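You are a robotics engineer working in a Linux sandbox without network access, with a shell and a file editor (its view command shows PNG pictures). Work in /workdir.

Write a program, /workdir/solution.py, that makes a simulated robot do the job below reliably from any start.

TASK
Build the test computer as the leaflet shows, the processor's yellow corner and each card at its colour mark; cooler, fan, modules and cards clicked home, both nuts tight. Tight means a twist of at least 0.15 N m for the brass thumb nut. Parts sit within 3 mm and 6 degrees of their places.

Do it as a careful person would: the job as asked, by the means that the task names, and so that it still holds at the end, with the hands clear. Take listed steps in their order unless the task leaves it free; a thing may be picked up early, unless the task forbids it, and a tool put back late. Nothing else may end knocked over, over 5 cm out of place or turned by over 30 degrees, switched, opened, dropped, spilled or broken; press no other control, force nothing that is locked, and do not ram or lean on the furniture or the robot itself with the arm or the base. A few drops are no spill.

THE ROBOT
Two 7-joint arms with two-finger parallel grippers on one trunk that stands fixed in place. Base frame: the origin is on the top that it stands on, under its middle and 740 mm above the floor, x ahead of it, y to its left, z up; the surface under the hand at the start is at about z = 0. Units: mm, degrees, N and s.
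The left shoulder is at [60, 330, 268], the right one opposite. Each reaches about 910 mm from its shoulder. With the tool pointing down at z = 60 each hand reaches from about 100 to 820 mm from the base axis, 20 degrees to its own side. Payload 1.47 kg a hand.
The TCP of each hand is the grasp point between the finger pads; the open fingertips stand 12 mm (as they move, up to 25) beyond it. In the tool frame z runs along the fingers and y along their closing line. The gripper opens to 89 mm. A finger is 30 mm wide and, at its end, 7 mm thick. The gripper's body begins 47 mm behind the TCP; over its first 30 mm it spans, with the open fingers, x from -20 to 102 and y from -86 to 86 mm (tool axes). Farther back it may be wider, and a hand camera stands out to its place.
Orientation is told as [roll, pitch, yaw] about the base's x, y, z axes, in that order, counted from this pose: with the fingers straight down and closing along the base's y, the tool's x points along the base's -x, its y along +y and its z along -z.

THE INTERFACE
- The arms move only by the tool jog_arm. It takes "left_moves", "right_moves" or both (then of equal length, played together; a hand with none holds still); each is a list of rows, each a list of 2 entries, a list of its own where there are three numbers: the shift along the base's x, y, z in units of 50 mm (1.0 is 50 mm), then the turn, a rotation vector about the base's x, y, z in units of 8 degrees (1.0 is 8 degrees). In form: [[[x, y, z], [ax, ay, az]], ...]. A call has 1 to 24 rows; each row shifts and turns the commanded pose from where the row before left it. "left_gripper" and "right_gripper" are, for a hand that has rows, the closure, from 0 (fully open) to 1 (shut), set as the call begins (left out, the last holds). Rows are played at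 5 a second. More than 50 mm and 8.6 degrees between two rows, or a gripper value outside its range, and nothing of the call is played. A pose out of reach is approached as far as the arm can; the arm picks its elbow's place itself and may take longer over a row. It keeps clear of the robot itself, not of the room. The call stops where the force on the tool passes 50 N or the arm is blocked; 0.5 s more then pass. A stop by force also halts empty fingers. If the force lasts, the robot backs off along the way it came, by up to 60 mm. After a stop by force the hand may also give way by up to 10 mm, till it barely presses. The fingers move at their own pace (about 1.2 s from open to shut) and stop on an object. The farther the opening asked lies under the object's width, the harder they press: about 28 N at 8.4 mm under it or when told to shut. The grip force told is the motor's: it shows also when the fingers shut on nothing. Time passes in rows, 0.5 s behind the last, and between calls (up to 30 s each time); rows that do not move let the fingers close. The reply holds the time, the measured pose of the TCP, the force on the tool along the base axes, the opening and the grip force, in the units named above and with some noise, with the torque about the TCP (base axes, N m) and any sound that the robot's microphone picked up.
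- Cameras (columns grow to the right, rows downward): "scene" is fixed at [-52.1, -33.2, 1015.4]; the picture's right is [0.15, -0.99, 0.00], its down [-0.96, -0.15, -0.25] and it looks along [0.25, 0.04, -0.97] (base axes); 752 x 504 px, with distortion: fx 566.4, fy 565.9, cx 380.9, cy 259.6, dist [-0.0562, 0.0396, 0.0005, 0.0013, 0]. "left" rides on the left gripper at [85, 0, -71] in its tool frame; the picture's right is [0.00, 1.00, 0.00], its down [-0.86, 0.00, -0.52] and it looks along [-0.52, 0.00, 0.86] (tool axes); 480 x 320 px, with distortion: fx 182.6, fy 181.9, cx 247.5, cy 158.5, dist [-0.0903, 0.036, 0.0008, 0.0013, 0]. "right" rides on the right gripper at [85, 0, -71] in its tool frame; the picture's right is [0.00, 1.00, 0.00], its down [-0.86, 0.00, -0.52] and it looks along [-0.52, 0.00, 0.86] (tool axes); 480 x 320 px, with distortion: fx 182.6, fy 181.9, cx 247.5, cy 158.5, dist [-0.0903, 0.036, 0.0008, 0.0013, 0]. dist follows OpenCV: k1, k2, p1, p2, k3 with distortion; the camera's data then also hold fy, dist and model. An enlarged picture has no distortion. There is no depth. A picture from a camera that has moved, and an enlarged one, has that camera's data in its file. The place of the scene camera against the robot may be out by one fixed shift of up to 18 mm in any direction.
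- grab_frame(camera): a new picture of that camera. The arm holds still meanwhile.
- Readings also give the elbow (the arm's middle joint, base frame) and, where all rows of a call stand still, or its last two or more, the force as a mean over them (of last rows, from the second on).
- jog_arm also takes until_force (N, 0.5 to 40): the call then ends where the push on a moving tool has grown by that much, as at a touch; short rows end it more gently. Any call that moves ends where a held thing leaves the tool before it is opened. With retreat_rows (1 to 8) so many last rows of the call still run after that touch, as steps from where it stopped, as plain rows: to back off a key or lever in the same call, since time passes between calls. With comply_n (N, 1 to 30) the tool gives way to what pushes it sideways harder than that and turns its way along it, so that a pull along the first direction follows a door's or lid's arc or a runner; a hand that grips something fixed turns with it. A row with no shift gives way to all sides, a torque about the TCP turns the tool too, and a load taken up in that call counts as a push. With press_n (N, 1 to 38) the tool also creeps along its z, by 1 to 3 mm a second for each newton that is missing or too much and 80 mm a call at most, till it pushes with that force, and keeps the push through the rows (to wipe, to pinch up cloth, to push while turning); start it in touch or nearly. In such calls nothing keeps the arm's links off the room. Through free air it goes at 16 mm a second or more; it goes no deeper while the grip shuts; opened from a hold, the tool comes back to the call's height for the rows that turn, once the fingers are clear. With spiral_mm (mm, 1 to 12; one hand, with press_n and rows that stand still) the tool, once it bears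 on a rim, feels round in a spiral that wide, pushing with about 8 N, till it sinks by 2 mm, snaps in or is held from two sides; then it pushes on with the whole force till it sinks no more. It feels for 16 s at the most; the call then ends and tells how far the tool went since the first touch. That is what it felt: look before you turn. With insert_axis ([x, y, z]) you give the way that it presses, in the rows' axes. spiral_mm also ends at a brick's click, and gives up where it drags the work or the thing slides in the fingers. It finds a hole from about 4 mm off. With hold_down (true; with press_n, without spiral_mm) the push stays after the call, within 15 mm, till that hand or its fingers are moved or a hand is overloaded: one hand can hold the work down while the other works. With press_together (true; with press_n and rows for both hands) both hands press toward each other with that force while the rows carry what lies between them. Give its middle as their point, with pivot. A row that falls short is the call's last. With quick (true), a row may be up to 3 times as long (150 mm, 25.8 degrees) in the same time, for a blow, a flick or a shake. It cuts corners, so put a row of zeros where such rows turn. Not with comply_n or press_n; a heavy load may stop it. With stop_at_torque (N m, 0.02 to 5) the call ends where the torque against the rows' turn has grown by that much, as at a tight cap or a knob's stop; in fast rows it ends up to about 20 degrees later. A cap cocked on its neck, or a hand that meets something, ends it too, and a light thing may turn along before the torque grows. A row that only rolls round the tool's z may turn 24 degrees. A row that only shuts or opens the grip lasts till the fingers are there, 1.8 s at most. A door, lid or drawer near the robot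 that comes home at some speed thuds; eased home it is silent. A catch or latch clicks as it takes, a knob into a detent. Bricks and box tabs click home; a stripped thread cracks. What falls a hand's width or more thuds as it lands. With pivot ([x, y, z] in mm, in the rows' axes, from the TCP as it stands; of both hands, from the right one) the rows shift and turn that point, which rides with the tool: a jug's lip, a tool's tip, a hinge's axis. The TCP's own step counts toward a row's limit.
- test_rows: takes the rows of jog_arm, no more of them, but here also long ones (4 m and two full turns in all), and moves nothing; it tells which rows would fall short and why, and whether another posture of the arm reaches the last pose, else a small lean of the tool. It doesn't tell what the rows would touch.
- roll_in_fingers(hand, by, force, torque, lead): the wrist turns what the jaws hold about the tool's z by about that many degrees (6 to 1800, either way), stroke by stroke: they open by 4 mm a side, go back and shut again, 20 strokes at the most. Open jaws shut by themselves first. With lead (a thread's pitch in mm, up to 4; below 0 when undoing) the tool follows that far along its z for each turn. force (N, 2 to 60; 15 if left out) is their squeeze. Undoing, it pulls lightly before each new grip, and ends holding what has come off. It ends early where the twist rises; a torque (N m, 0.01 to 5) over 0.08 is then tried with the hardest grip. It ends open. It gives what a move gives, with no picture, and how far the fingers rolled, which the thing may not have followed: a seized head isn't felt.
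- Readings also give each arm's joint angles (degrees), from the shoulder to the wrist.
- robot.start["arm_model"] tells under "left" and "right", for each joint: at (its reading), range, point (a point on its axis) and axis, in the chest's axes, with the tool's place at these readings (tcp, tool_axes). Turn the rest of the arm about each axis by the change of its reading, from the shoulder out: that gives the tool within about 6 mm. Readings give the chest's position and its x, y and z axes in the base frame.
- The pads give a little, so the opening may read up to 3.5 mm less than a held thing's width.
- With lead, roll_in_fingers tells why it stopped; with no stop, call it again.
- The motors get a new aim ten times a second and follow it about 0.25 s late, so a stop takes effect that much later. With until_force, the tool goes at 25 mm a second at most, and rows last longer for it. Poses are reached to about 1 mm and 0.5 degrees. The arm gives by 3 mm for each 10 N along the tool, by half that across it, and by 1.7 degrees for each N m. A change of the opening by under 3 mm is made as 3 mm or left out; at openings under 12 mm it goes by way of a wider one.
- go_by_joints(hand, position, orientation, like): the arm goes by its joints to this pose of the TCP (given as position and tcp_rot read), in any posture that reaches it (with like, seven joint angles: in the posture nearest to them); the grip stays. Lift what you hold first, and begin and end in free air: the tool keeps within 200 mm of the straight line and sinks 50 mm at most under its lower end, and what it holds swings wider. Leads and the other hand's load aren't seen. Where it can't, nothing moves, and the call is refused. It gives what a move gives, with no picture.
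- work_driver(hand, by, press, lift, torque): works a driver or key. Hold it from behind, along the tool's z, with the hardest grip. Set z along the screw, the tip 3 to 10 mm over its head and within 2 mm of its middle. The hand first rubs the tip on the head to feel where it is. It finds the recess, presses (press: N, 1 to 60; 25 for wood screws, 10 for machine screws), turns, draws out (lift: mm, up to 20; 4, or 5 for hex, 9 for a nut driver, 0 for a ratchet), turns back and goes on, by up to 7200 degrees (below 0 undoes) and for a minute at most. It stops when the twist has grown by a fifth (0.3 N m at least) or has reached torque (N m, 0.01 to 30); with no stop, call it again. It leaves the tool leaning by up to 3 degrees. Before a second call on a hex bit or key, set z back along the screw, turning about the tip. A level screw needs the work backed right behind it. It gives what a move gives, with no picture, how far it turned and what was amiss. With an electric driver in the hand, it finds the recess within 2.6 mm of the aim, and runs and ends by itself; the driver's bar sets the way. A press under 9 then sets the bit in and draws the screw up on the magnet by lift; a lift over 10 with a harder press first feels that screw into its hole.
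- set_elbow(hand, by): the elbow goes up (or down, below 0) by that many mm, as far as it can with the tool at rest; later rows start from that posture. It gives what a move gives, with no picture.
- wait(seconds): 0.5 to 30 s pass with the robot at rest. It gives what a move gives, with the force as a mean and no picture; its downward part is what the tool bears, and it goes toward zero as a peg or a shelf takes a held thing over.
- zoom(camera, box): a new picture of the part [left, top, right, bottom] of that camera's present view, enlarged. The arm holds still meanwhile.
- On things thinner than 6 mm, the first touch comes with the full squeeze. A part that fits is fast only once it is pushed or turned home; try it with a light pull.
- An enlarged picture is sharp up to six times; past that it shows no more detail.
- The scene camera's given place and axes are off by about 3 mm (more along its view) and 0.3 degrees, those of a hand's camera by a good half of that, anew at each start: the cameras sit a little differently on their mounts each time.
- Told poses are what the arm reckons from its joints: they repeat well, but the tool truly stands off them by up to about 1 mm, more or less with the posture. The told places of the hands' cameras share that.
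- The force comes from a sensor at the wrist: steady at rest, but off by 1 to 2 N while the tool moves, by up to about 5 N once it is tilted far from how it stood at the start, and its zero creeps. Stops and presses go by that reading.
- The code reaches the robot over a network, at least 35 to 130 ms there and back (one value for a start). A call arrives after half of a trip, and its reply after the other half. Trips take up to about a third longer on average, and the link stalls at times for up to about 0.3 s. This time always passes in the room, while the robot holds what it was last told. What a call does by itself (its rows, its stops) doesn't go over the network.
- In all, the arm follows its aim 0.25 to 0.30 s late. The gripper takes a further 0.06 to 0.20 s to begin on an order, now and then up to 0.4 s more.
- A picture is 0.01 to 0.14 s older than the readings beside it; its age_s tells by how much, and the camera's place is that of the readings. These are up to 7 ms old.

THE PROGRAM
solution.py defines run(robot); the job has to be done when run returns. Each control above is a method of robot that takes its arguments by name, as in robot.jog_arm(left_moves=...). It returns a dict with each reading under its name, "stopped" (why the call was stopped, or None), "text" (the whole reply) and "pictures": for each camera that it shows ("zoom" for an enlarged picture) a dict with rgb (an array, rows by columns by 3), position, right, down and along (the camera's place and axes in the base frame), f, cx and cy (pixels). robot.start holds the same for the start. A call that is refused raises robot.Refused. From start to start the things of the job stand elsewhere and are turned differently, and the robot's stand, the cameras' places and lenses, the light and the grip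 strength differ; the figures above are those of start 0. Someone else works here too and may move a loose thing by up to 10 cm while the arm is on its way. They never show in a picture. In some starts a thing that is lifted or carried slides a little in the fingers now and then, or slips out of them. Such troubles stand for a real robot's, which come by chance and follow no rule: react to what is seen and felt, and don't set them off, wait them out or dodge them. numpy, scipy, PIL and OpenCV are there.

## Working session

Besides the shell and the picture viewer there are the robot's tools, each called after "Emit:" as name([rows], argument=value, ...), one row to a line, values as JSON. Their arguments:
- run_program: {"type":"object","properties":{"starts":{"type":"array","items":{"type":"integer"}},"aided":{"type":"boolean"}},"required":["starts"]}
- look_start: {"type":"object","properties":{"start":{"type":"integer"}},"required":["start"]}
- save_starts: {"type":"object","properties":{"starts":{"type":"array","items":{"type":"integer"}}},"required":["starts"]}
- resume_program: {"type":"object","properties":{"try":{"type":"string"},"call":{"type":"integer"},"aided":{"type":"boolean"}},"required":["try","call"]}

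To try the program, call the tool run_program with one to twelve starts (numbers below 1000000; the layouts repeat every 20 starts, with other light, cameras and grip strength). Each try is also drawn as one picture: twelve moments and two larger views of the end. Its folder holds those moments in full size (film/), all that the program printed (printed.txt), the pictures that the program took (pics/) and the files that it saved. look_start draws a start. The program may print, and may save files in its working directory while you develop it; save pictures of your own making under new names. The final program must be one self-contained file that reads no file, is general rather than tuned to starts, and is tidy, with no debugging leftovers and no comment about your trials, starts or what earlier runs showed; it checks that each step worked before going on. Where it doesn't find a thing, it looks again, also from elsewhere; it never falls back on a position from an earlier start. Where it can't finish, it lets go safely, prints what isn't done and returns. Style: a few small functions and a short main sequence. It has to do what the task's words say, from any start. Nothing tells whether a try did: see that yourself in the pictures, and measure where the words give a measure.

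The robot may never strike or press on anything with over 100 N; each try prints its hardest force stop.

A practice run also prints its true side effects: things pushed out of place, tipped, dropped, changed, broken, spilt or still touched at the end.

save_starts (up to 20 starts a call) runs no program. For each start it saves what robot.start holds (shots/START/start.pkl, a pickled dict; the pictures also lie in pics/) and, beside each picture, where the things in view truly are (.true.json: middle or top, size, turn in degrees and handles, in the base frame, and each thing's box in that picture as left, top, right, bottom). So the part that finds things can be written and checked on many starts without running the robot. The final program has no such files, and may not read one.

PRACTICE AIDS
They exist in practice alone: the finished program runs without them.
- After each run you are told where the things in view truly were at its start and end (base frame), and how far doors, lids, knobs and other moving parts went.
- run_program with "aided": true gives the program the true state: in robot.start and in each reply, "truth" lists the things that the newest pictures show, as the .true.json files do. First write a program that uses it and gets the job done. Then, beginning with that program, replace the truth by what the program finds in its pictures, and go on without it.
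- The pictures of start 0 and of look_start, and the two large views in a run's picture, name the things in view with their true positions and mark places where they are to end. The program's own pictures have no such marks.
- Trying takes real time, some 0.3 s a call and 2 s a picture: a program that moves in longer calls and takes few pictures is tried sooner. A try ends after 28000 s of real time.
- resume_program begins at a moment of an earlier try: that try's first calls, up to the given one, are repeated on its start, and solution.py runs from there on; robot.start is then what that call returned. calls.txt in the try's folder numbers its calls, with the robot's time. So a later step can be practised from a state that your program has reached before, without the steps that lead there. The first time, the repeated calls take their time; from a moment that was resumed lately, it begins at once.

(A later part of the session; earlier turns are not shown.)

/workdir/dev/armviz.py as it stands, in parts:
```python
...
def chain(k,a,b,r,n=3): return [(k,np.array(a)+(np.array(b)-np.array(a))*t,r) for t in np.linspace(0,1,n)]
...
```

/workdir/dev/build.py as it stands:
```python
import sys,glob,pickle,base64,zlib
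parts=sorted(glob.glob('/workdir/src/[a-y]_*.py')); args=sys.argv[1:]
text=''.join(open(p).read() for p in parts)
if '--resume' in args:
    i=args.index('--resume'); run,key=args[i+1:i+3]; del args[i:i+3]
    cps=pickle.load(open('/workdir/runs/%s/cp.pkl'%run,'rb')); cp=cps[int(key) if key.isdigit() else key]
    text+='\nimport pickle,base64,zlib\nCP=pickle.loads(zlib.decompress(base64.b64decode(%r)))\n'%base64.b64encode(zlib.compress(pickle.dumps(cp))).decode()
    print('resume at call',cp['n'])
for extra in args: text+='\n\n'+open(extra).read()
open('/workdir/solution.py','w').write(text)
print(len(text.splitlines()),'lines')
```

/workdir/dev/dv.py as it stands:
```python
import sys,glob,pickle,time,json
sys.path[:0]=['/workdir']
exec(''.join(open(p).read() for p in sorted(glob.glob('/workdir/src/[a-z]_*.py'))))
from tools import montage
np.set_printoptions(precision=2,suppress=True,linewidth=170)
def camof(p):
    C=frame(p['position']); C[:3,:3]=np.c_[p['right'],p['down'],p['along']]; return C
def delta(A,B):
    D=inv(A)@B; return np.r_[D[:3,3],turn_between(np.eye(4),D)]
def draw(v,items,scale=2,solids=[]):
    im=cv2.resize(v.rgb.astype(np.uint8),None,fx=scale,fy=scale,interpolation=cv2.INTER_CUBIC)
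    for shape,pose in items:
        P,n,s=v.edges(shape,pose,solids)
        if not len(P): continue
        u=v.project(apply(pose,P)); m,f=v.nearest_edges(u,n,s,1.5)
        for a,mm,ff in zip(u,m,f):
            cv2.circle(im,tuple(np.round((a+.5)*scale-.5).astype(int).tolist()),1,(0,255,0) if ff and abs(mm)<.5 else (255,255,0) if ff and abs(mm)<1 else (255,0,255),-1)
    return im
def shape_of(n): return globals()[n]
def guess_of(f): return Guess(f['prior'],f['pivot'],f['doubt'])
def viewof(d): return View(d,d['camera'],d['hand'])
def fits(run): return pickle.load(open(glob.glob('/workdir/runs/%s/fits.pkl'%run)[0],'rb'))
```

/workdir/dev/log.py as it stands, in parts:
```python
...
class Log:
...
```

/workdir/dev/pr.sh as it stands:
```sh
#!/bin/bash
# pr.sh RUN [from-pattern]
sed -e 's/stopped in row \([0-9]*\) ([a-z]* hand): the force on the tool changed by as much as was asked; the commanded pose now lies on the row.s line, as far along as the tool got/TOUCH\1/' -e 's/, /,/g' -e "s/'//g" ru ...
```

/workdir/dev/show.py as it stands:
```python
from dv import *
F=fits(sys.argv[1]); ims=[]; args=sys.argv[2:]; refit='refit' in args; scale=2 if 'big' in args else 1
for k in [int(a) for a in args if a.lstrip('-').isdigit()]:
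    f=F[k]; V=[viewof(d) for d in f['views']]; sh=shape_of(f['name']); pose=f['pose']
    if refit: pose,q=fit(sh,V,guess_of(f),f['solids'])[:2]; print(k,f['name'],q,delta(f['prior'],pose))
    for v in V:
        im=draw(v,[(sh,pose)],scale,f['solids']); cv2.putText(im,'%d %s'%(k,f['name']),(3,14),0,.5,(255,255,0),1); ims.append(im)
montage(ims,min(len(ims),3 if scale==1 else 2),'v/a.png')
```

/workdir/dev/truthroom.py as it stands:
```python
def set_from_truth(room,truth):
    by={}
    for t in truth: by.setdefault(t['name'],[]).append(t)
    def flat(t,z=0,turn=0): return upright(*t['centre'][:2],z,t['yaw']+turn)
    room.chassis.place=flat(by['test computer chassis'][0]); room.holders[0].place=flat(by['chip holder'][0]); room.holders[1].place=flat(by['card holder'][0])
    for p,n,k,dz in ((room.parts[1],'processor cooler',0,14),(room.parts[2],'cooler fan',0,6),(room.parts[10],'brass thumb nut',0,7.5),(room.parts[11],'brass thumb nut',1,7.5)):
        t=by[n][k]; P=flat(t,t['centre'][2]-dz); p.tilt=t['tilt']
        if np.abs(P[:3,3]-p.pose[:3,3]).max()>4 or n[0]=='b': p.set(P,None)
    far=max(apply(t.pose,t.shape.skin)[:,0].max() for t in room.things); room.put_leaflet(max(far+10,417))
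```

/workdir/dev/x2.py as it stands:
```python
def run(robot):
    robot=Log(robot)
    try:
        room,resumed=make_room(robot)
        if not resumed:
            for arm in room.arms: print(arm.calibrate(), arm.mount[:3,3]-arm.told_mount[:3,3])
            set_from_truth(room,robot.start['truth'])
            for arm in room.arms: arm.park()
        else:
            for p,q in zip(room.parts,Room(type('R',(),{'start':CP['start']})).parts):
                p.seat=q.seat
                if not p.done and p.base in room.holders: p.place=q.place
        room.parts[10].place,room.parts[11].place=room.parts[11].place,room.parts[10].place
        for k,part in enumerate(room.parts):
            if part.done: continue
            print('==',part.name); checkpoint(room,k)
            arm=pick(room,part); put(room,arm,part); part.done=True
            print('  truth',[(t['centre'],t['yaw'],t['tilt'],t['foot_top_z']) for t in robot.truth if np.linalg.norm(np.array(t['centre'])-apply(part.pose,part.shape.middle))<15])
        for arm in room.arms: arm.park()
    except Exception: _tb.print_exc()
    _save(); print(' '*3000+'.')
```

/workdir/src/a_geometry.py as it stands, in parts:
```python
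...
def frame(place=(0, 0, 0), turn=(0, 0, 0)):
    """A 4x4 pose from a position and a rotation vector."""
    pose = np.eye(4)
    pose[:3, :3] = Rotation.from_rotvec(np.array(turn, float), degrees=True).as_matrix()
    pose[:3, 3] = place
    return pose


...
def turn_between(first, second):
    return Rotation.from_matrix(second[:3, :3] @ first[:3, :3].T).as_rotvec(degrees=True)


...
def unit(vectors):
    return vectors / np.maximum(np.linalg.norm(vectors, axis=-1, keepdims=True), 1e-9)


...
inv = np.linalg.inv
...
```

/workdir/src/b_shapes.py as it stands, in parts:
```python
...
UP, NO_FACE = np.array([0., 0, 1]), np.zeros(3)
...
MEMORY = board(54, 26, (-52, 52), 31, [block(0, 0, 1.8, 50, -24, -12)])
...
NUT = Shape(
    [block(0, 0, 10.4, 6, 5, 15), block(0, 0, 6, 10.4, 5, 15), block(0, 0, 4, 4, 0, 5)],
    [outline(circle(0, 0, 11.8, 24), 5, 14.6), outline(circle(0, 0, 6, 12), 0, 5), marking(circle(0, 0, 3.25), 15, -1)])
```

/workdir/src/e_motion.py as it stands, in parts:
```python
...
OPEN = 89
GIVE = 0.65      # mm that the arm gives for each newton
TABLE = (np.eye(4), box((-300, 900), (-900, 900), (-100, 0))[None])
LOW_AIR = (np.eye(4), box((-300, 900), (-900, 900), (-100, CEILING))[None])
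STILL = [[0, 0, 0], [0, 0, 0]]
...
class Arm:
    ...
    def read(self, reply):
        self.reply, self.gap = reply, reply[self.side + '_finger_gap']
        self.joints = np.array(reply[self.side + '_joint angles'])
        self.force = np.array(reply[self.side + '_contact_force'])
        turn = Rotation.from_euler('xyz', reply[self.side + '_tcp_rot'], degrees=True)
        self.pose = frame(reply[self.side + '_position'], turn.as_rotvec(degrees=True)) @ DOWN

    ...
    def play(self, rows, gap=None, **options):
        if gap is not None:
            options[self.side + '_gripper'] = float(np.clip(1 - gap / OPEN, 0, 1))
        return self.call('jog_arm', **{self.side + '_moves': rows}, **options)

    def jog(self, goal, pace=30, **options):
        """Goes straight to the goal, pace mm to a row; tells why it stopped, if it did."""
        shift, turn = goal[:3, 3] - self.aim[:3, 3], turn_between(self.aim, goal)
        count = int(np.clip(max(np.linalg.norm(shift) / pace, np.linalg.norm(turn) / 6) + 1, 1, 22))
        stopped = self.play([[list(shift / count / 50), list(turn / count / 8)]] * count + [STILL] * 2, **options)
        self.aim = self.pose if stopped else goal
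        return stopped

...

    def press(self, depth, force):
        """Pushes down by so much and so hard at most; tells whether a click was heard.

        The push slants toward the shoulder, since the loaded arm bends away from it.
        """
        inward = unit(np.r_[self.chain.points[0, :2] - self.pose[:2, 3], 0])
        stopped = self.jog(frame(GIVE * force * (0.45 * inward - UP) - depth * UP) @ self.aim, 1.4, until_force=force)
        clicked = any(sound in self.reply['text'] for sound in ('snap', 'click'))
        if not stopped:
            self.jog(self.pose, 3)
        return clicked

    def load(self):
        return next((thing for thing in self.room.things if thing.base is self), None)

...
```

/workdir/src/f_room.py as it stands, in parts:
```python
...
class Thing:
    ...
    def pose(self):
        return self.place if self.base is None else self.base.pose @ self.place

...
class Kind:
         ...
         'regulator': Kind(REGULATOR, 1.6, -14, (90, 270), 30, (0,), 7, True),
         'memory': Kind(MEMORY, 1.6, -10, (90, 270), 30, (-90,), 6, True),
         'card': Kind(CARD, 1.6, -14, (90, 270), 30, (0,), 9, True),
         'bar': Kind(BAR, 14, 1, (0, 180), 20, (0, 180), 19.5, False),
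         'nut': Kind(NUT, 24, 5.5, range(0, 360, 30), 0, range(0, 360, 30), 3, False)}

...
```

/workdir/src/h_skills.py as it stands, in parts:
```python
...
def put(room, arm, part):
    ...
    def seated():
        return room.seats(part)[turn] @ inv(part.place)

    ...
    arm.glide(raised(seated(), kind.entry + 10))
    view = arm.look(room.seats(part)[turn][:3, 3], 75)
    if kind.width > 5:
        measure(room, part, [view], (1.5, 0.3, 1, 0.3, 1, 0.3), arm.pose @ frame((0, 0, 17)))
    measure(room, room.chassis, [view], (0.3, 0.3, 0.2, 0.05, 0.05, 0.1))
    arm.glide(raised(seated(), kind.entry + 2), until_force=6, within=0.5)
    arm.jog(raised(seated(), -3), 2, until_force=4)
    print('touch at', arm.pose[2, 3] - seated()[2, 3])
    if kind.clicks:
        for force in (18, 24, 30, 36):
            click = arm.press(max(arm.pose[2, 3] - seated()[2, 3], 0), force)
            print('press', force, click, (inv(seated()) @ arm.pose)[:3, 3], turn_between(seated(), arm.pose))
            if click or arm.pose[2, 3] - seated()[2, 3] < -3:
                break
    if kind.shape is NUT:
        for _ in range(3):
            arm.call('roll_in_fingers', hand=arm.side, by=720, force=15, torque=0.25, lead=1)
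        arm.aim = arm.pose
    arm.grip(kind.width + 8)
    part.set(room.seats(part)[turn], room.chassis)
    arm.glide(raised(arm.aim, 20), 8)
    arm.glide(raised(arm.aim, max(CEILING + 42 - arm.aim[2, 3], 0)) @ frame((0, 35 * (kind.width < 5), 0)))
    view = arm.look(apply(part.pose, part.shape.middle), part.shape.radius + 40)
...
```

View /workdir/v/a.png

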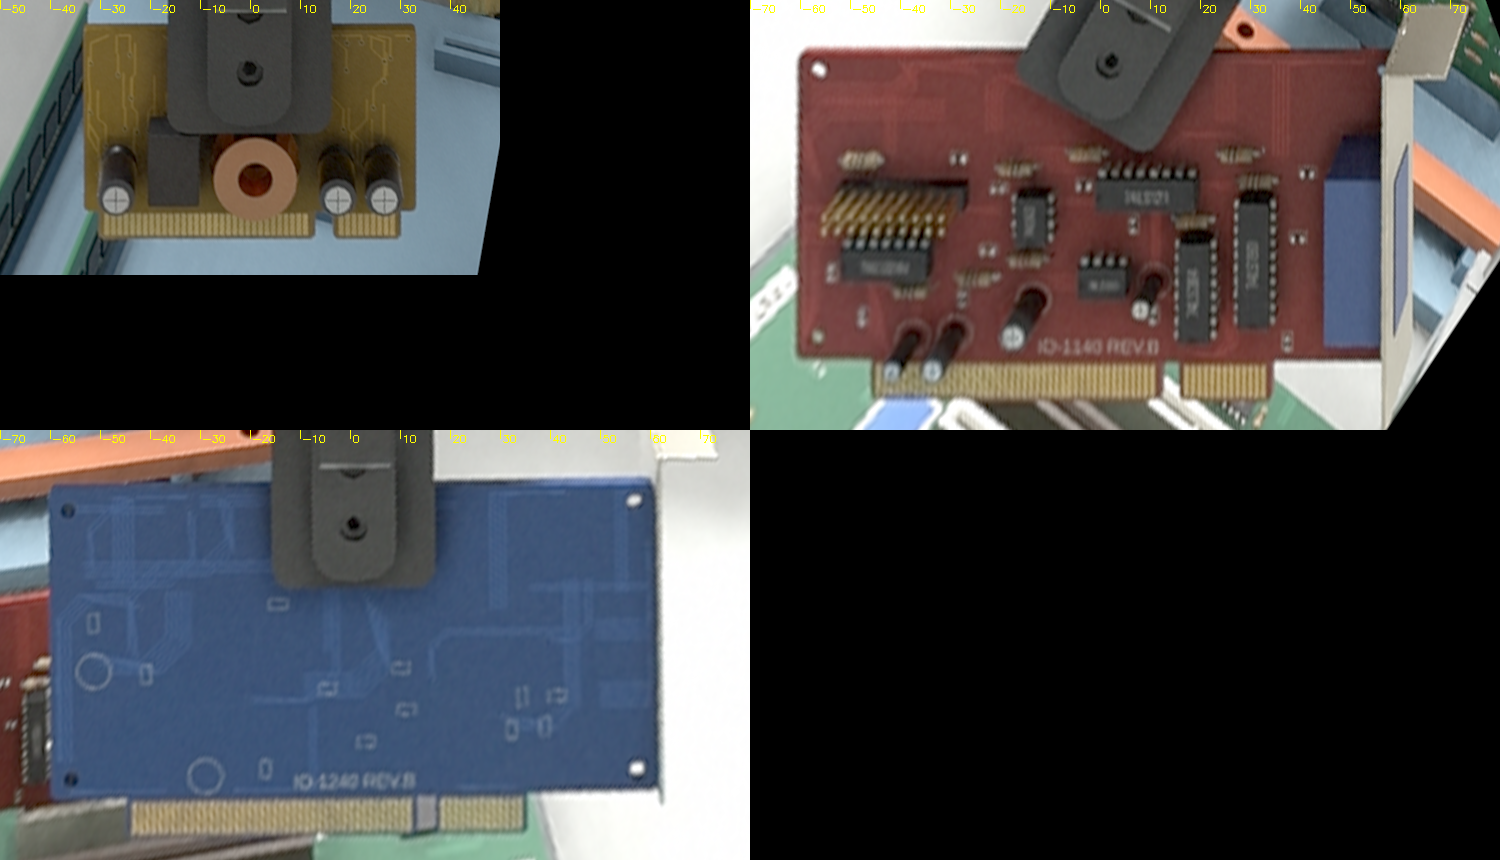

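```bash
cd /workdir && python3 - <<'E'
p='src/e_motion.py'; s=open(p).read()
a=s.index('    def press(self'); b=s.index('    def load(self')
s=s[:a]+'''    def press(self, force, floor, rock):
        """Pushes down, ever harder up to this force, till a click is heard or the hand is at the floor.

        The hand rocks by so many mm along its x. The push slants toward the shoulder, since the loaded arm bends
        away from it, and gives way to what pushes it sideways. Tells whether the click came.
        """
        inward = unit(np.r_[self.chain.points[0, :2] - self.pose[:2, 3], 0])
        swing = np.diff(np.sin(np.linspace(0, 2 * np.pi, 9)))[:, None] * rock * unit(self.pose[:3, 0] * (1, 1, 0))
        unloaded, push, clicked = self.force, np.zeros(3), False
        while push[2] < force and self.pose[2, 3] > floor and not clicked:
            shift = 3 * (0.4 * inward - UP) + 0.35 * push * (1, 1, 0)
            stopped = self.play([[list(row / 50), [0, 0, 0]] for row in shift / 8 + swing] + [STILL] * 2)
            self.aim = self.pose if stopped else frame(shift) @ self.aim
            push, clicked = self.force - unloaded, self.heard('snap', 'click')
            if stopped:
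                return clicked
        self.jog(self.pose, 3)
        return clicked and not self.heard('pop')

    def heard(self, *sounds):
        return any(sound in line for line in self.reply['text'].splitlines() if 'heard' in line for sound in sounds)

'''+s[b:]
s=s.replace("GIVE = 0.65      # mm that the arm gives for each newton\n","")
open(p,'w').write(s)
p='src/h_skills.py'; s=open(p).read()
a=s.index('    if kind.clicks:'); b=s.index('    if kind.shape is NUT')
s=s[:a]+'''    if kind.clicks:
        click = arm.press(30, seated()[2, 3] - 3, 6 * (kind.width < 5))
        print('press', click, (inv(seated()) @ arm.pose)[:3, 3], turn_between(seated(), arm.pose))
'''+s[b:]
open(p,'w').write(s)
p='src/f_room.py'; s=open(p).read()
s=s.replace("Kind(MEMORY, 1.6, -10, (90, 270), 30, (-90,), 6, True)","Kind(MEMORY, 1.6, -10, (90, 270), 30, (-90, 90), 6, True)")
open(p,'w').write(s)
E
python3 dev/build.py --resume 018_start14 4 dev/log.py dev/truthroom.py dev/x2.py
```

```text
resume at call 127
993 lines
```

Emit:
resume_program(try="018_start14", call=127, aided=true)

```text
start 14: the program ran to its end; ended at 496 s after 201 calls; force stops 0; side effects: none; picture: runs/023_start14/film.png
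truly, at the start (base frame, mm): test computer chassis middle [330.0, 65.0, 59.0], turned -81.0 degrees; processor middle [275.0, -145.0, 22.0], turned -90.0 degrees; clamp bar middle [342.0, 291.0, 23.0], turned 9.0 degrees; processor cooler middle [347.0, -160.0, 35.0], turned -90.0 degrees; cooler fan middle [275.0, -217.0, 20.0], turned -90.0 degrees; regulator module middle [343.0, -270.0, 33.0], turned -90.0 degrees; memory module middle [220.0, -170.0, 28.0], turned -90.0 degrees; memory module middle [188.0, -170.0, 28.0], turned -90.0 degrees; video card middle [322.0, 426.0, 52.0], turned -81.0 degrees; sound card middle [329.0, 382.0, 52.0], turned -81.0 degrees; modem card middle [336.0, 337.0, 52.0], turned -81.0 degrees; brass thumb nut middle [318.0, -309.0, 9.0], turned -171.0 degrees; brass thumb nut middle [213.0, -290.0, 18.0], turned -18.0 degrees; chip holder middle [285.0, -205.0, 14.0], turned -90.0 degrees; computer leaflet middle [580.0, 70.0, 133.0], turned -90.0 degrees; card holder middle [335.0, 360.0, 14.0], turned -81.0 degrees
truly, at the end (base frame, mm): test computer chassis middle [330.0, 65.0, 59.0], turned -82.0 degrees; clamp bar middle [412.0, 126.0, 102.0], turned -82.0 degrees; processor cooler middle [363.0, 13.0, 42.0], turned -82.0 degrees; cooler fan middle [363.0, 13.0, 64.0], turned -82.0 degrees; regulator module middle [372.0, -48.0, 39.0], turned -82.0 degrees; memory module middle [279.0, -13.0, 32.0], turned -82.0 degrees; memory module middle [255.0, -17.0, 32.0], turned -82.0 degrees; video card middle [343.0, 157.0, 59.0], turned -82.0 degrees; sound card middle [349.0, 117.0, 59.0], turned -82.0 degrees; modem card middle [355.0, 76.0, 59.0], turned -82.0 degrees; brass thumb nut middle [318.0, -309.0, 9.0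], turned -171.0 degrees; brass thumb nut middle [213.0, -290.0, 18.0], turned -18.0 degrees; chip holder middle [285.0, -205.0, 14.0], turned -90.0 degrees
                                                                                                                                                                                                                                                                                                                                                                                                                                                                                                                                                                                                                                                                                                                                                                                                                                                                                                                                                                                                                                                                                                                                                                                                                                                                                                                                                                                                                                                                                                                                                                                                                                                                                                                                                                                                                                                                                                                                                                                                                                                                                                                                                                                                                                                                                                                                   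                                                                                                                                                                                                                                                               .
```

```bash
cd /workdir && R=$(ls runs | tail -1); dev/pr.sh $R . 260 | grep -v "go_\|force: 6\|gripper" | grep -v "jog [rl]  p.*F\[-\?0\.[0-9],-\?0\.[0-9],-\?0\.[0-9]\] g[0-9./]*  $"
```

```text
== memory module 1
  checkpoint 4 call 127
  fit#0 CHIP_HOLDER 0.88 [ 0.26  0.16 -0.13 -0.01  0.02  0.07]
  fit#1 MEMORY 0.83 [ 0.15  0.31  0.01 -0.    1.22 -0.04]
  fit#2 MEMORY 0.80 [ 0.02  0.1   0.02 -0.    0.93  0.15]
  fit#3 FINGER_BACKS 0.94 [-0.99  0.    0.19  0.   -0.    0.  ]
  fit#4 MEMORY 0.82 [ 0.53 -0.    0.75 -0.   -0.14  0.  ]
  fit#5 CHASSIS 0.91 [-0.05 -0.13  0.14  0.01 -0.   -0.02]
  fit#6 CHASSIS 0.86 [ 0.12 -0.22  0.05 -0.   -0.   -0.02]
  #154 219s jog r {force: 4} p[278.2,-9.2,69.3] r[0.4,-10.0,-81.7] F[-0.3,0.3,-0.4] g1.2/23  TOUCH5
touch at 4.215211006123994
  #155 222s jog r  p[278.1,-10.4,69.0] r[0.5,-10.1,-81.8] F[-0.2,-2.4,6.5] g1.6/24  
  #156 224s jog r  p[278.0,-10.4,67.2] r[0.7,-9.5,-81.8] F[-0.5,0.1,6.8] g1.2/24  
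  #157 227s jog r  p[277.6,-10.2,65.4] r[0.9,-9.5,-81.8] F[0.6,0.5,10.1] g1.2/24  
  #158 230s jog r  p[277.5,-10.0,64.2] r[1.0,-9.6,-81.8] F[0.3,3.3,11.0] g1.2/24  heard: snap
press True [-0.31 -0.32  1.05] [ 0.14 -0.8  -0.03]
  fit#7 CHASSIS 0.93 [-0.08  0.18 -0.    0.03 -0.    0.09]
  fit#8 MEMORY 0.71 [-0.62 -1.42 -1.16  0.11 -0.29 -0.12]
  truth [([279.0,-13.0,32.0],-82.0,1,[16.0,48.0])]
== memory module 2
  checkpoint 5 call 163
  fit#9 CHIP_HOLDER 0.99 [ 0.2   0.06 -0.11 -0.01  0.02  0.07]
  fit#10 MEMORY 0.87 [-0.26  0.15  0.   -0.   -1.1   0.01]
  fit#11 MEMORY 0.78 [-0.07  0.06  0.01 -0.01 -1.5   0.04]
  fit#12 FINGER_BACKS 0.97 [-0.81  0.   -0.15 -0.    0.    0.  ]
  fit#13 MEMORY 0.85 [ 0.43 -0.    0.67 -0.   -0.23  0.  ]
  fit#14 CHASSIS 0.90 [ 0.02 -0.01 -0.    0.   -0.   -0.03]
  fit#15 CHASSIS 0.82 [ 0.07  0.06  0.05  0.   -0.   -0.  ]
  #186 267s jog r {force: 4} p[254.3,-8.5,70.2] r[0.0,-19.8,-81.5] F[-0.3,-0.1,-0.4] g1.2/24  TOUCH5
touch at 4.036347378213179
  #187 269s jog r  p[254.4,-10.6,69.9] r[0.1,-20.0,-81.6] F[-0.1,-3.2,6.6] g1.2/24  
  #188 272s jog r  p[254.3,-10.2,68.2] r[0.2,-19.4,-81.6] F[-0.4,-0.2,7.6] g1.2/23  
  #189 275s jog r  p[254.0,-10.4,66.2] r[0.3,-19.3,-81.6] F[-0.5,0.9,8.8] g1.2/23  
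  #190 277s jog r  p[253.8,-9.9,64.8] r[0.5,-19.2,-81.7] F[0.7,-0.1,13.5] g1.2/24  heard: snap
press True [-0.21 -0.29  1.42] [ 0.59 -0.28 -0.09]
  fit#16 CHASSIS 0.90 [-0.29 -0.27 -0.04  0.01 -0.   -0.05]
  fit#17 MEMORY 0.84 [ 0.19 -0.1  -0.16 -0.05  0.03 -0.1 ]
  truth [([255.0,-17.0,32.0],-82.0,0,[16.0,47.0])]
== red card
  checkpoint 6 call 195
  fit#18 CARD_HOLDER 0.86 [-2.78 -0.59 -0.07  0.01  0.01 -0.15]
  fit#19 CARD 0.52 [-0.09  0.14 -0.   -0.01  0.01  0.35]
  fit#20 CARD 0.81 [-0.02 -0.08  0.02  0.03  3.5  -0.28]
  fit#21 FINGER_BACKS 0.94 [-0.15 -0.    0.17  0.    0.    0.  ]
  fit#22 CARD 0.65 [ 0.72  0.    1.32  0.    0.02 -0.  ]
  fit#23 CHASSIS 0.78 [-1.55 -0.64  0.11 -0.02  0.01 -0.07]
  fit#24 CHASSIS 0.65 [ 0.11  0.04  0.01 -0.01 -0.   -0.01]
  #219 318s jog l {force: 4} p[347.7,164.9,110.7] r[0.1,-30.1,-171.7] F[1.4,-0.8,-0.7] g1.6/24  TOUCH6
touch at 5.164246392310062
  #220 320s jog l  p[346.9,165.4,110.1] r[0.3,-30.3,-171.8] F[-0.7,-1.2,6.9] g1.6/24  
  #221 323s jog l  p[346.5,165.5,108.5] r[0.4,-29.7,-171.9] F[0.8,-1.1,8.7] g1.6/24  
  #222 326s jog l  p[346.3,165.8,106.4] r[0.6,-29.7,-172.0] F[1.8,-1.2,11.2] g1.6/23  
  #223 328s jog l  p[346.5,165.8,104.8] r[0.6,-29.4,-172.0] F[3.5,-1.3,12.0] g1.6/24  heard: snap
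  #224 330s jog l  p[346.5,165.8,104.8] r[0.7,-29.4,-172.1] F[1.1,-1.0,0.2] g1.6/24  
press True [-0.23 -0.39  0.98] [-0.55 -0.72 -0.15]
  fit#25 CHASSIS 0.85 [-0.08  0.05 -0.12 -0.03  0.03 -0.03]
  fit#26 CARD 0.87 [-1.58 -0.2   0.92  0.46 -0.38  0.28]
  truth [([343.0,158.0,59.0],-82.0,1,[20.0,99.0])]
== blue card
  checkpoint 7 call 228
  fit#27 CARD_HOLDER 0.90 [ 2.22  0.54 -0.15 -0.01  0.01 -0.18]
  fit#28 CARD 0.76 [ 0.06 -0.18 -0.01  0.    3.95  0.01]
  fit#29 CARD 0.70 [ 0.06 -0.05  0.01  0.01  2.51 -0.09]
  fit#30 FINGER_BACKS 0.93 [-0.31 -0.    0.33 -0.   -0.   -0.  ]
  fit#31 CARD 0.70 [-0.15  0.    1.11  0.    0.12  0.  ]
  #244 362s jog l  p[343.8,98.8,224.4] r[-0.1,0.0,8.3] F[0.9,-0.2,-1.0] g1.6/24  
  #246 363s jog l  p[337.0,147.7,224.4] r[-0.1,0.1,8.3] F[1.0,-0.1,-0.8] g1.6/24  
  fit#32 CHASSIS 0.87 [2.43 0.87 0.04 0.01 0.   0.15]
  #248 365s jog l  p[342.2,120.9,225.0] r[0.2,0.0,8.5] F[1.0,0.0,-0.6] g1.6/24  
  fit#33 CHASSIS 0.86 [-0.12 -0.04 -0.02 -0.    0.   -0.01]
  #256 375s jog l {force: 4} p[342.0,121.4,107.1] r[0.2,-0.1,8.5] F[1.5,0.1,-0.9] g1.6/24  TOUCH5
touch at 5.2807869487741215
  #257 377s jog l  p[342.3,121.4,106.1] r[0.2,-0.2,8.5] F[1.3,0.3,2.9] g1.6/24  
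  #258 380s jog l  p[341.8,121.8,104.8] r[0.0,-0.2,8.5] F[1.5,0.3,6.1] g1.6/24  
  #259 382s jog l  p[341.5,122.3,102.2] r[-0.3,-0.6,8.6] F[3.4,0.2,5.5] g1.6/24  
  #260 385s jog l  p[341.9,122.8,100.8] r[-0.5,-0.1,8.5] F[2.0,0.2,10.4] g1.6/24  heard: snap
  #261 386s jog l  p[341.9,123.0,100.9] r[-0.5,-0.1,8.5] F[1.3,-0.6,0.1] g1.6/24  
press True [-0.15  1.62  0.92] [-0.56 -0.11 -0.02]
  fit#34 CHASSIS 0.88 [ 0.06  0.09  0.05  0.01  0.01 -0.  ]
  fit#35 CARD 0.83 [-0.62  0.64  0.19 -0.08 -0.87 -0.2 ]
  truth [([349.0,117.0,59.0],-82.0,1,[20.0,97.0])]
== green card
  checkpoint 8 call 265
  fit#36 CARD_HOLDER 0.80 [ 0.62 -0.36 -0.1  -0.01 -0.01  0.03]
  fit#37 CARD 0.74 [-0.04  0.28  0.01 -0.    3.73  0.1 ]
  fit#38 CARD 0.75 [-0.07  0.06  0.03  0.01  3.67  0.02]
  #273 404s jog l  p[328.7,344.4,109.9] r[0.0,-0.1,8.8] F[1.0,0.0,-0.8] g1.6/24  
  #274 406s jog l  p[328.5,343.6,223.4] r[0.0,-0.1,8.8] F[1.0,-0.1,-1.0] g1.6/24  
  fit#39 FINGER_BACKS 0.92 [-0.3  -0.    0.52 -0.   -0.   -0.  ]
  fit#40 CARD 0.61 [0.04 0.   0.88 0.   0.43 0.  ]
  #280 419s jog l  p[351.6,56.8,224.5] r[0.0,-0.3,8.5] F[1.0,-0.2,-0.9] g1.6/24  
  fit#41 CHASSIS 0.85 [ 0.18 -0.    0.01  0.01 -0.    0.01]
  #284 422s jog l  p[348.0,81.1,223.6] r[0.0,-0.3,8.5] F[1.0,-0.3,-0.7] g1.6/24  
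  fit#42 CHASSIS 0.79 [-0.07 -0.14 -0.02 -0.   -0.    0.04]
  #288 427s jog l {force: 4} p[348.3,81.4,107.1] r[0.1,-0.3,8.5] F[1.2,0.2,-0.4] g1.6/23  TOUCH6
touch at 5.763642591629463
  #289 430s jog l  p[348.3,81.3,106.2] r[0.0,-0.5,8.5] F[2.0,0.7,3.0] g1.6/24  
  #290 432s jog l  p[348.0,81.6,104.9] r[-0.1,-0.4,8.5] F[0.8,0.3,6.6] g1.6/24  
  #291 435s jog l  p[347.7,82.0,103.0] r[-0.3,-0.6,8.5] F[1.3,-0.5,7.5] g1.6/24  
  #292 437s jog l  p[347.9,81.9,101.1] r[-0.3,-0.5,8.5] F[2.8,0.3,9.8] g1.6/24  heard: snap
  #293 439s jog l  p[348.0,81.8,101.1] r[-0.3,-0.5,8.5] F[1.3,-0.3,0.1] g1.6/24  
press True [-0.    0.8   0.24] [-0.36 -0.15 -0.06]
  fit#43 CHASSIS 0.83 [-0.05  0.07  0.03  0.01  0.01 -0.04]
  fit#44 CARD 0.84 [ 0.15  0.03  0.57  0.18 -0.18 -0.11]
  truth [([355.0,77.0,59.0],-82.0,0,[20.0,98.0])]
== clamp bar
  checkpoint 9 call 297
  fit#45 CARD_HOLDER 0.93 [-0.19  0.58 -0.13 -0.01 -0.01  0.01]
  fit#46 BAR 0.99 [-0.11  0.16 -0.01 -0.    0.02 -0.03]
  fit#47 BAR 0.98 [-0.14  0.29  0.03 -0.   -0.02 -0.04]
  #309 466s jog l  p[388.0,122.0,169.1] r[0.0,-0.1,-81.5] F[1.0,-0.1,-0.8] g13.9/28  
  #311 467s jog l  p[437.5,129.6,169.8] r[0.1,-0.1,-81.5] F[0.7,-0.3,-1.1] g13.9/28  
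  fit#48 CHASSIS 0.73 [-1.64 -0.99  0.09 -0.01  0.01 -0.06]
  fit#49 BAR 0.86 [ 0.34 -0.14  0.05  0.   -0.55 -0.02]
  fit#50 CHASSIS 0.82 [ 0.09 -0.19  0.04 -0.01  0.    0.02]
  #317 475s jog l {force: 4} p[411.9,126.0,124.0] r[0.1,0.2,-81.6] F[0.5,-0.3,0.2] g13.9/28  TOUCH15
touch at -0.852260899823662
  fit#51 CHASSIS 0.78 [-0.16  0.24 -0.03  0.01  0.02 -0.03]
  fit#52 BAR 0.72 [ 0.63 -0.96  0.03  0.03  0.07 -0.19]
  truth [([412.0,126.0,102.0],-82.0,0,[98.0,106.0])]
== nut 1
  checkpoint 10 call 321
  fit#53 NUT 0.47 [-0.7   1.68 -0.01 -0.01 -0.01 -0.07]
  fit#54 NUT 0.24 [ 0.16 -0.2   0.    0.   -0.01 -0.03]
Traceback (most recent call last):
  File "solution.py",line 989,in run
    arm=pick(room,part); put(room,arm,part); part.done=True
  File "solution.py",line 846,in pick
    raise Trouble(fthe {part.name} is not where it was)
<run_path>.Trouble: the nut 1 is not where it was
```

```bash
cd /workdir && python3 dev/show.py 023_start14 54 big; dev/pr.sh 023_start14 "nut 1" 200 | head -12
```

```text
== nut 1
  checkpoint 10 call 321
  #322 488s go_ l  p[446.1,-28.0,199.7] r[0.0,-0.3,-131.4] F[0.4,-0.4,-0.8] g22.1/0 [41,12,2,107,0,61,92] 
  #323 490s go_ l  p[415.2,-183.1,199.0] r[0.3,-0.4,178.9] F[0.8,-0.3,-0.5] g22.1/0 [54,32,1,78,0,70,54] 
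  #324 492s go_ l  p[318.0,-309.0,174.0] r[-0.1,-0.3,129.0] F[0.7,-0.3,-0.5] g22.1/0 [67,52,1,48,-1,80,18] 
  #325 494s jog l {gripper: 0.62} p[317.9,-309.2,173.6] r[0.1,-0.1,129.0] F[0.5,-0.6,-0.6] g34.0/0  
  fit#53 NUT 0.47 [-0.7   1.68 -0.01 -0.01 -0.01 -0.07]
  #327 496s jog l  p[318.2,-310.4,56.7] r[0.1,-0.1,129.0] F[0.7,-0.3,-0.3] g34.0/0  
  fit#54 NUT 0.24 [ 0.16 -0.2   0.    0.   -0.01 -0.03]
Traceback (most recent call last):
  File "solution.py",line 989,in run
    arm=pick(room,part); put(room,arm,part); part.done=True
```

View /workdir/v/a.png

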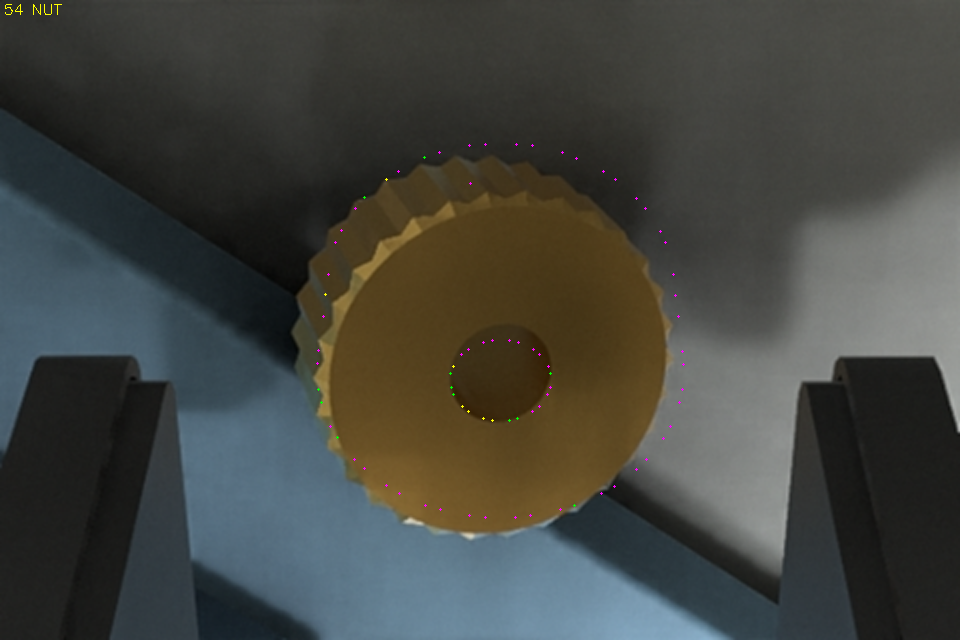

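```bash
cd /workdir && sed -i 's/^        room.parts\[10\].place,room.parts\[11\].place=.*$/        if room.parts[10].pose[0,3]>300: room.parts[10].place,room.parts[11].place=room.parts[11].place,room.parts[10].place/' dev/x2.py && python3 dev/build.py --resume 023_start14 10 dev/log.py dev/truthroom.py dev/x2.py; cat > dev/pq.sh <<'E'
#!/bin/bash
R=${1:-$(ls runs | tail -1)}; dev/pr.sh $R "${2:-.}" ${3:-260} | grep -v "go_\|force: 6\|gripper\|checkpoint" | grep -v "jog [rl]  p.*F\[-\?[01]\.[0-9],-\?[01]\.[0-9],-\?[01]\.[0-9]\] g[0-9./]*  $"
E
chmod +x dev/pq.sh
```

```text
resume at call 321
993 lines
```

Emit:
resume_program(try="023_start14", call=321, aided=true)

```text
start 14: the program ran to its end; ended at 509 s after 20 calls; force stops 0; side effects: pc nut is still touched; picture: runs/024_start14/film.png
truly, at the start (base frame, mm): test computer chassis middle [330.0, 65.0, 59.0], turned -81.0 degrees; processor middle [275.0, -145.0, 22.0], turned -90.0 degrees; clamp bar middle [342.0, 291.0, 23.0], turned 9.0 degrees; processor cooler middle [347.0, -160.0, 35.0], turned -90.0 degrees; cooler fan middle [275.0, -217.0, 20.0], turned -90.0 degrees; regulator module middle [343.0, -270.0, 33.0], turned -90.0 degrees; memory module middle [220.0, -170.0, 28.0], turned -90.0 degrees; memory module middle [188.0, -170.0, 28.0], turned -90.0 degrees; video card middle [322.0, 426.0, 52.0], turned -81.0 degrees; sound card middle [329.0, 382.0, 52.0], turned -81.0 degrees; modem card middle [336.0, 337.0, 52.0], turned -81.0 degrees; brass thumb nut middle [318.0, -309.0, 9.0], turned -171.0 degrees; brass thumb nut middle [213.0, -290.0, 18.0], turned -18.0 degrees; chip holder middle [285.0, -205.0, 14.0], turned -90.0 degrees; computer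 leaflet middle [580.0, 70.0, 133.0], turned -90.0 degrees; card holder middle [335.0, 360.0, 14.0], turned -81.0 degrees
truly, at the end (base frame, mm): test computer chassis middle [330.0, 65.0, 59.0], turned -81.0 degrees; clamp bar middle [412.0, 126.0, 102.0], turned -82.0 degrees; processor cooler middle [363.0, 13.0, 42.0], turned -81.0 degrees; cooler fan middle [363.0, 13.0, 64.0], turned -81.0 degrees; regulator module middle [372.0, -48.0, 39.0], turned -81.0 degrees; memory module middle [279.0, -13.0, 32.0], turned -81.0 degrees; memory module middle [255.0, -17.0, 32.0], turned -81.0 degrees; video card middle [343.0, 157.0, 59.0], turned -81.0 degrees; sound card middle [349.0, 117.0, 59.0], turned -81.0 degrees; modem card middle [355.0, 76.0, 59.0], turned -81.0 degrees; brass thumb nut middle [318.0, -309.0, 9.0], turned -171.0 degrees; brass thumb nut middle [402.0, 197.0, 119.0], turned -81.0 degrees; computer leaflet middle [580.0, 70.0, 133.0], turned -90.0 degrees; card holder middle [335.0, 361.0, 14.0], turned -81.0 degrees; chip holder middle [285.0, -205.0, 14.0], turned -90.0 degrees
                                                                                                                                                                                                                                                                                                                                                                                                                                                                                                                                                                                                                                                                                                                                                                                                                                                                                                                                                                                                                                                                                                                                                                                                                                                                                                                   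                                                                                                                                                                                                                                                                                                                                                                                                                                                                                                                                                                                                                                                                                                                                                                                                                                                                                                                                                                                                                                                                                                                                                                                                                                                                               .
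```

```bash
cd /workdir && dev/pq.sh "" . 500
```

```text
== nut 1
  fit#0 NUT 0.67 [ 1.11  0.42 -0.02 -0.01  0.01 -0.01]
  fit#1 NUT 0.49 [ 0.06 -0.27 -0.02 -0.06 -0.   -0.  ]
  fit#2 CHASSIS 0.75 [1.66 1.01 0.07 0.01 0.   0.03]
  fit#3 NUT 0.74 [ 0.23 -0.05  0.97 -0.    0.17  0.  ]
  fit#4 CHASSIS 0.64 [-0.05 -0.07 -0.01 -0.    0.    0.01]
Traceback (most recent call last):
  File "solution.py",line 989,in run
    arm=pick(room,part); put(room,arm,part); part.done=True
                         ~~~^^^^^^^^^^^^^^^
  File "solution.py",line 893,in put
    arm.glide(raised(seated(),kind.entry + 2),until_force=6,within=0.5)
    ~~~~~~~~~^^^^^^^^^^^^^^^^^^^^^^^^^^^^^^^^^^^^^^^^^^^^^^^^^^^^^^^^^^^^^
  File "solution.py",line 558,in glide
    raise Trouble(fthe {self.side} hand met something)
<run_path>.Trouble: the left hand met something
```

```bash
cd /workdir && sed -i 's/range(0, 360, 30), 3, False/range(0, 360, 30), 12, False/' src/f_room.py && sed -i 's/^            arm=pick(room,part); put/            if k==11: break\n            arm=pick(room,part); put/' dev/x2.py && python3 dev/build.py --resume 023_start14 10 dev/log.py dev/truthroom.py dev/x2.py
```

```text
resume at call 321
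994 lines
```

Emit:
resume_program(try="023_start14", call=321, aided=true)

```text
start 14: the program ran to its end; ended at 670 s after 31 calls; force stops 0; side effects: none; picture: runs/025_start14/film.png
truly, at the start (base frame, mm): test computer chassis middle [330.0, 65.0, 59.0], turned -81.0 degrees; processor middle [275.0, -145.0, 22.0], turned -90.0 degrees; clamp bar middle [342.0, 291.0, 23.0], turned 9.0 degrees; processor cooler middle [347.0, -160.0, 35.0], turned -90.0 degrees; cooler fan middle [275.0, -217.0, 20.0], turned -90.0 degrees; regulator module middle [343.0, -270.0, 33.0], turned -90.0 degrees; memory module middle [220.0, -170.0, 28.0], turned -90.0 degrees; memory module middle [188.0, -170.0, 28.0], turned -90.0 degrees; video card middle [322.0, 426.0, 52.0], turned -81.0 degrees; sound card middle [329.0, 382.0, 52.0], turned -81.0 degrees; modem card middle [336.0, 337.0, 52.0], turned -81.0 degrees; brass thumb nut middle [318.0, -309.0, 9.0], turned -171.0 degrees; brass thumb nut middle [213.0, -290.0, 18.0], turned -18.0 degrees; chip holder middle [285.0, -205.0, 14.0], turned -90.0 degrees; computer leaflet middle [580.0, 70.0, 133.0], turned -90.0 degrees; card holder middle [335.0, 360.0, 14.0], turned -81.0 degrees
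truly, at the end (base frame, mm): test computer chassis middle [330.0, 65.0, 59.0], turned -82.0 degrees; clamp bar middle [413.0, 125.0, 102.0], turned -81.0 degrees; processor cooler middle [363.0, 13.0, 42.0], turned -82.0 degrees; cooler fan middle [363.0, 13.0, 64.0], turned -82.0 degrees; regulator module middle [372.0, -48.0, 39.0], turned -82.0 degrees; memory module middle [279.0, -13.0, 32.0], turned -82.0 degrees; memory module middle [255.0, -17.0, 32.0], turned -82.0 degrees; video card middle [343.0, 157.0, 59.0], turned -82.0 degrees; sound card middle [349.0, 117.0, 59.0], turned -82.0 degrees; modem card middle [355.0, 76.0, 59.0], turned -82.0 degrees; brass thumb nut middle [318.0, -309.0, 9.0], turned -171.0 degrees; brass thumb nut middle [402.0, 197.0, 113.0], turned -79.0 degrees
                                                                                                                                                                                                                                                                                                                                                                                                                                                                                                                                                                                                                                                                                                                                                                                                                                                                                                                                                                                                                                                                                                                                                                                                                                                                                                                                                                                                                                                                                                                                                                                                                                                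                                                                                                                                                                                                                                                                                                                                                                                                                                                                                                                                                                                                                                                                                                                                                                                                                                                                                                                                                  .
```

```bash
cd /workdir && dev/pq.sh "" . 700
```

```text
== nut 1
  fit#0 NUT 0.62 [ 1.13  0.42 -0.03 -0.    0.01  0.05]
  fit#1 NUT 0.42 [ 0.1   0.01 -0.01 -0.03 -0.01  0.  ]
  fit#2 CHASSIS 0.77 [ 1.69  1.01  0.05  0.01 -0.    0.07]
  fit#3 NUT 0.72 [ 0.59 -0.02  0.92 -0.01  0.15  0.  ]
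  fit#4 CHASSIS 0.80 [-0.07 -0.03 -0.01  0.    0.    0.01]
  #343 514s jog l {force: 4} p[402.1,197.3,142.7] r[0.1,-0.3,8.5] F[0.3,-0.4,-0.1] g23.6/28  TOUCH7
touch at 4.9582723017663
  #344 562s rol l {by: 720,force: 15,torque: 0.25,lead: 1} p[402.0,197.4,140.6] r[-0.2,-0.8,8.5] F[0.4,-0.3,-0.5] g35.5/0 [26,-13,-5,146,-2,46,-149] fingers rolled: 720.0 | strokes: 5
  #345 612s rol l {by: 720,force: 15,torque: 0.25,lead: 1} p[402.4,197.7,138.5] r[-0.9,-0.6,8.0] F[0.2,-0.2,-0.5] g35.5/0 [28,-13,-7,147,-2,45,-150] fingers rolled: 720.0 | strokes: 5
  #346 661s rol l {by: 720,force: 15,torque: 0.25,lead: 1} p[401.7,197.7,137.3] r[-1.2,-0.6,7.9] F[0.1,-0.2,-0.8] g35.5/0 [29,-13,-8,147,-2,45,-150] fingers rolled: 720.0 | strokes: 5
  fit#5 CHASSIS 0.76 [-0.33  0.21  0.06  0.01  0.01 -0.01]
  fit#6 NUT 0.71 [ 0.26  0.18 -1.56 -0.1  -0.12 -0.01]
  truth [([402.0,197.0,113.0],-79.0,0,[106.0,121.0])]
== nut 2
```

```bash
cd /workdir && cat > dev/x4.py <<'E'
def run(robot):
    robot=Log(robot)
    def tr():
        t=robot.grab_frame(camera='scene')['truth']; print([(a['centre'],a['yaw'],a['tilt'],a['foot_top_z']) for a in t if 'nut' in a['name'] and a['centre'][1]>-60])
    for k in range(3):
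        r=robot.roll_in_fingers(hand='left',by=360,force=15,torque=0.25,lead=1); print(r['text'][-400:],[k for k in r if not k.startswith(('left','right'))],r['stopped']); tr()
    print(' '*3000+'.')
E
python3 dev/build.py dev/log.py dev/x4.py
```

```text
965 lines
```

Emit:
resume_program(try="025_start14", call=346, aided=true)

```text
start 14: the program ran to its end; ended at 707 s after 6 calls; force stops 0; side effects: none; picture: runs/026_start14/film.png
truly, at the start (base frame, mm): test computer chassis middle [330.0, 65.0, 59.0], turned -81.0 degrees; processor middle [275.0, -145.0, 22.0], turned -90.0 degrees; clamp bar middle [342.0, 291.0, 23.0], turned 9.0 degrees; processor cooler middle [347.0, -160.0, 35.0], turned -90.0 degrees; cooler fan middle [275.0, -217.0, 20.0], turned -90.0 degrees; regulator module middle [343.0, -270.0, 33.0], turned -90.0 degrees; memory module middle [220.0, -170.0, 28.0], turned -90.0 degrees; memory module middle [188.0, -170.0, 28.0], turned -90.0 degrees; video card middle [322.0, 426.0, 52.0], turned -81.0 degrees; sound card middle [329.0, 382.0, 52.0], turned -81.0 degrees; modem card middle [336.0, 337.0, 52.0], turned -81.0 degrees; brass thumb nut middle [318.0, -309.0, 9.0], turned -171.0 degrees; brass thumb nut middle [213.0, -290.0, 18.0], turned -18.0 degrees; chip holder middle [285.0, -205.0, 14.0], turned -90.0 degrees; computer leaflet middle [580.0, 70.0, 133.0], turned -90.0 degrees; card holder middle [335.0, 360.0, 14.0], turned -81.0 degrees
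truly, at the end (base frame, mm): test computer chassis middle [330.0, 65.0, 59.0], turned -82.0 degrees; clamp bar middle [413.0, 125.0, 102.0], turned -81.0 degrees; processor cooler middle [363.0, 13.0, 42.0], turned -82.0 degrees; cooler fan middle [363.0, 13.0, 64.0], turned -82.0 degrees; regulator module middle [372.0, -48.0, 39.0], turned -82.0 degrees; memory module middle [279.0, -13.0, 32.0], turned -82.0 degrees; memory module middle [255.0, -17.0, 32.0], turned -82.0 degrees; video card middle [343.0, 157.0, 59.0], turned -82.0 degrees; sound card middle [349.0, 117.0, 59.0], turned -82.0 degrees; modem card middle [355.0, 77.0, 59.0], turned -82.0 degrees; brass thumb nut middle [318.0, -309.0, 9.0], turned -171.0 degrees; brass thumb nut middle [402.0, 197.0, 113.0], turned -104.0 degrees; computer leaflet middle [580.0, 70.0, 133.0], turned -90.0 degrees; card holder middle [335.0, 361.0, 14.0], turned -81.0 degrees; chip holder middle [285.0, -205.0, 14.0], turned -90.0 degrees
                                                                                                                                                                                                                                                                                                                                                                                                                                                                                                                                                                                                                                                                                                                                                                                                                                                                                                                                                                                                                                                                                                                                                                                                                                                                                                                                                                                                                                            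                                                                                                                                                                                                                                                                                                                                                                                                                                                                                                                                                                                                                                                                                                                                                                                                                                                                                                                                                                                                                                                                                                                                                      .
```

```bash
cd /workdir && dev/pr.sh $(ls runs | tail -1) . 600 | grep -v "^right_\|^chest\|^head"
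```

```text
  #1 683s rol l {by: 360,force: 15,torque: 0.25,lead: 1} p[401.8,197.7,137.4] r[1.5,-0.5,-146.5] F[-0.2,-0.1,-0.8] g36.0/0 [5,-13,15,147,7,45,49] fingers rolled: 27.0 | strokes: 2 | stopped: the twist at the wrist rose to the torque asked for
e: [0.13,0.3,-0.1]
fingers rolled: 27.0
strokes: 2
stopped: the twist at the wrist rose to the torque asked for [stopped,text,clock,chest position,chest axes,fingers rolled,strokes,truth,pictures] the twist at the wrist rose to the torque asked for
[([402.0,197.0,113.0],-102.0,0,[106.0,121.0])]
  #3 695s rol l {by: 360,force: 15,torque: 0.25,lead: 1} p[401.7,197.6,137.3] r[1.0,-0.5,-149.8] F[0.0,-0.2,-0.6] g35.2/0 [6,-13,15,146,6,46,46] fingers rolled: 1.0 | strokes: 2 | stopped: the twist at the wrist rose to the torque asked for
: [0.03,0.28,-0.03]
fingers rolled: 1.0
strokes: 2
stopped: the twist at the wrist rose to the torque asked for [stopped,text,clock,chest position,chest axes,fingers rolled,strokes,truth,pictures] the twist at the wrist rose to the torque asked for
[([402.0,197.0,113.0],-104.0,0,[106.0,121.0])]
  #5 707s rol l {by: 360,force: 15,torque: 0.25,lead: 1} p[401.9,197.5,137.1] r[0.7,-0.5,-154.4] F[-0.1,-0.1,-0.8] g35.2/0 [6,-12,14,146,6,46,42] fingers rolled: 1.0 | strokes: 2 | stopped: the twist at the wrist rose to the torque asked for
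e: [-0.02,0.17,0.01]
fingers rolled: 1.0
strokes: 2
stopped: the twist at the wrist rose to the torque asked for [stopped,text,clock,chest position,chest axes,fingers rolled,strokes,truth,pictures] the twist at the wrist rose to the torque asked for
[([402.0,197.0,113.0],-104.0,0,[106.0,121.0])]
```

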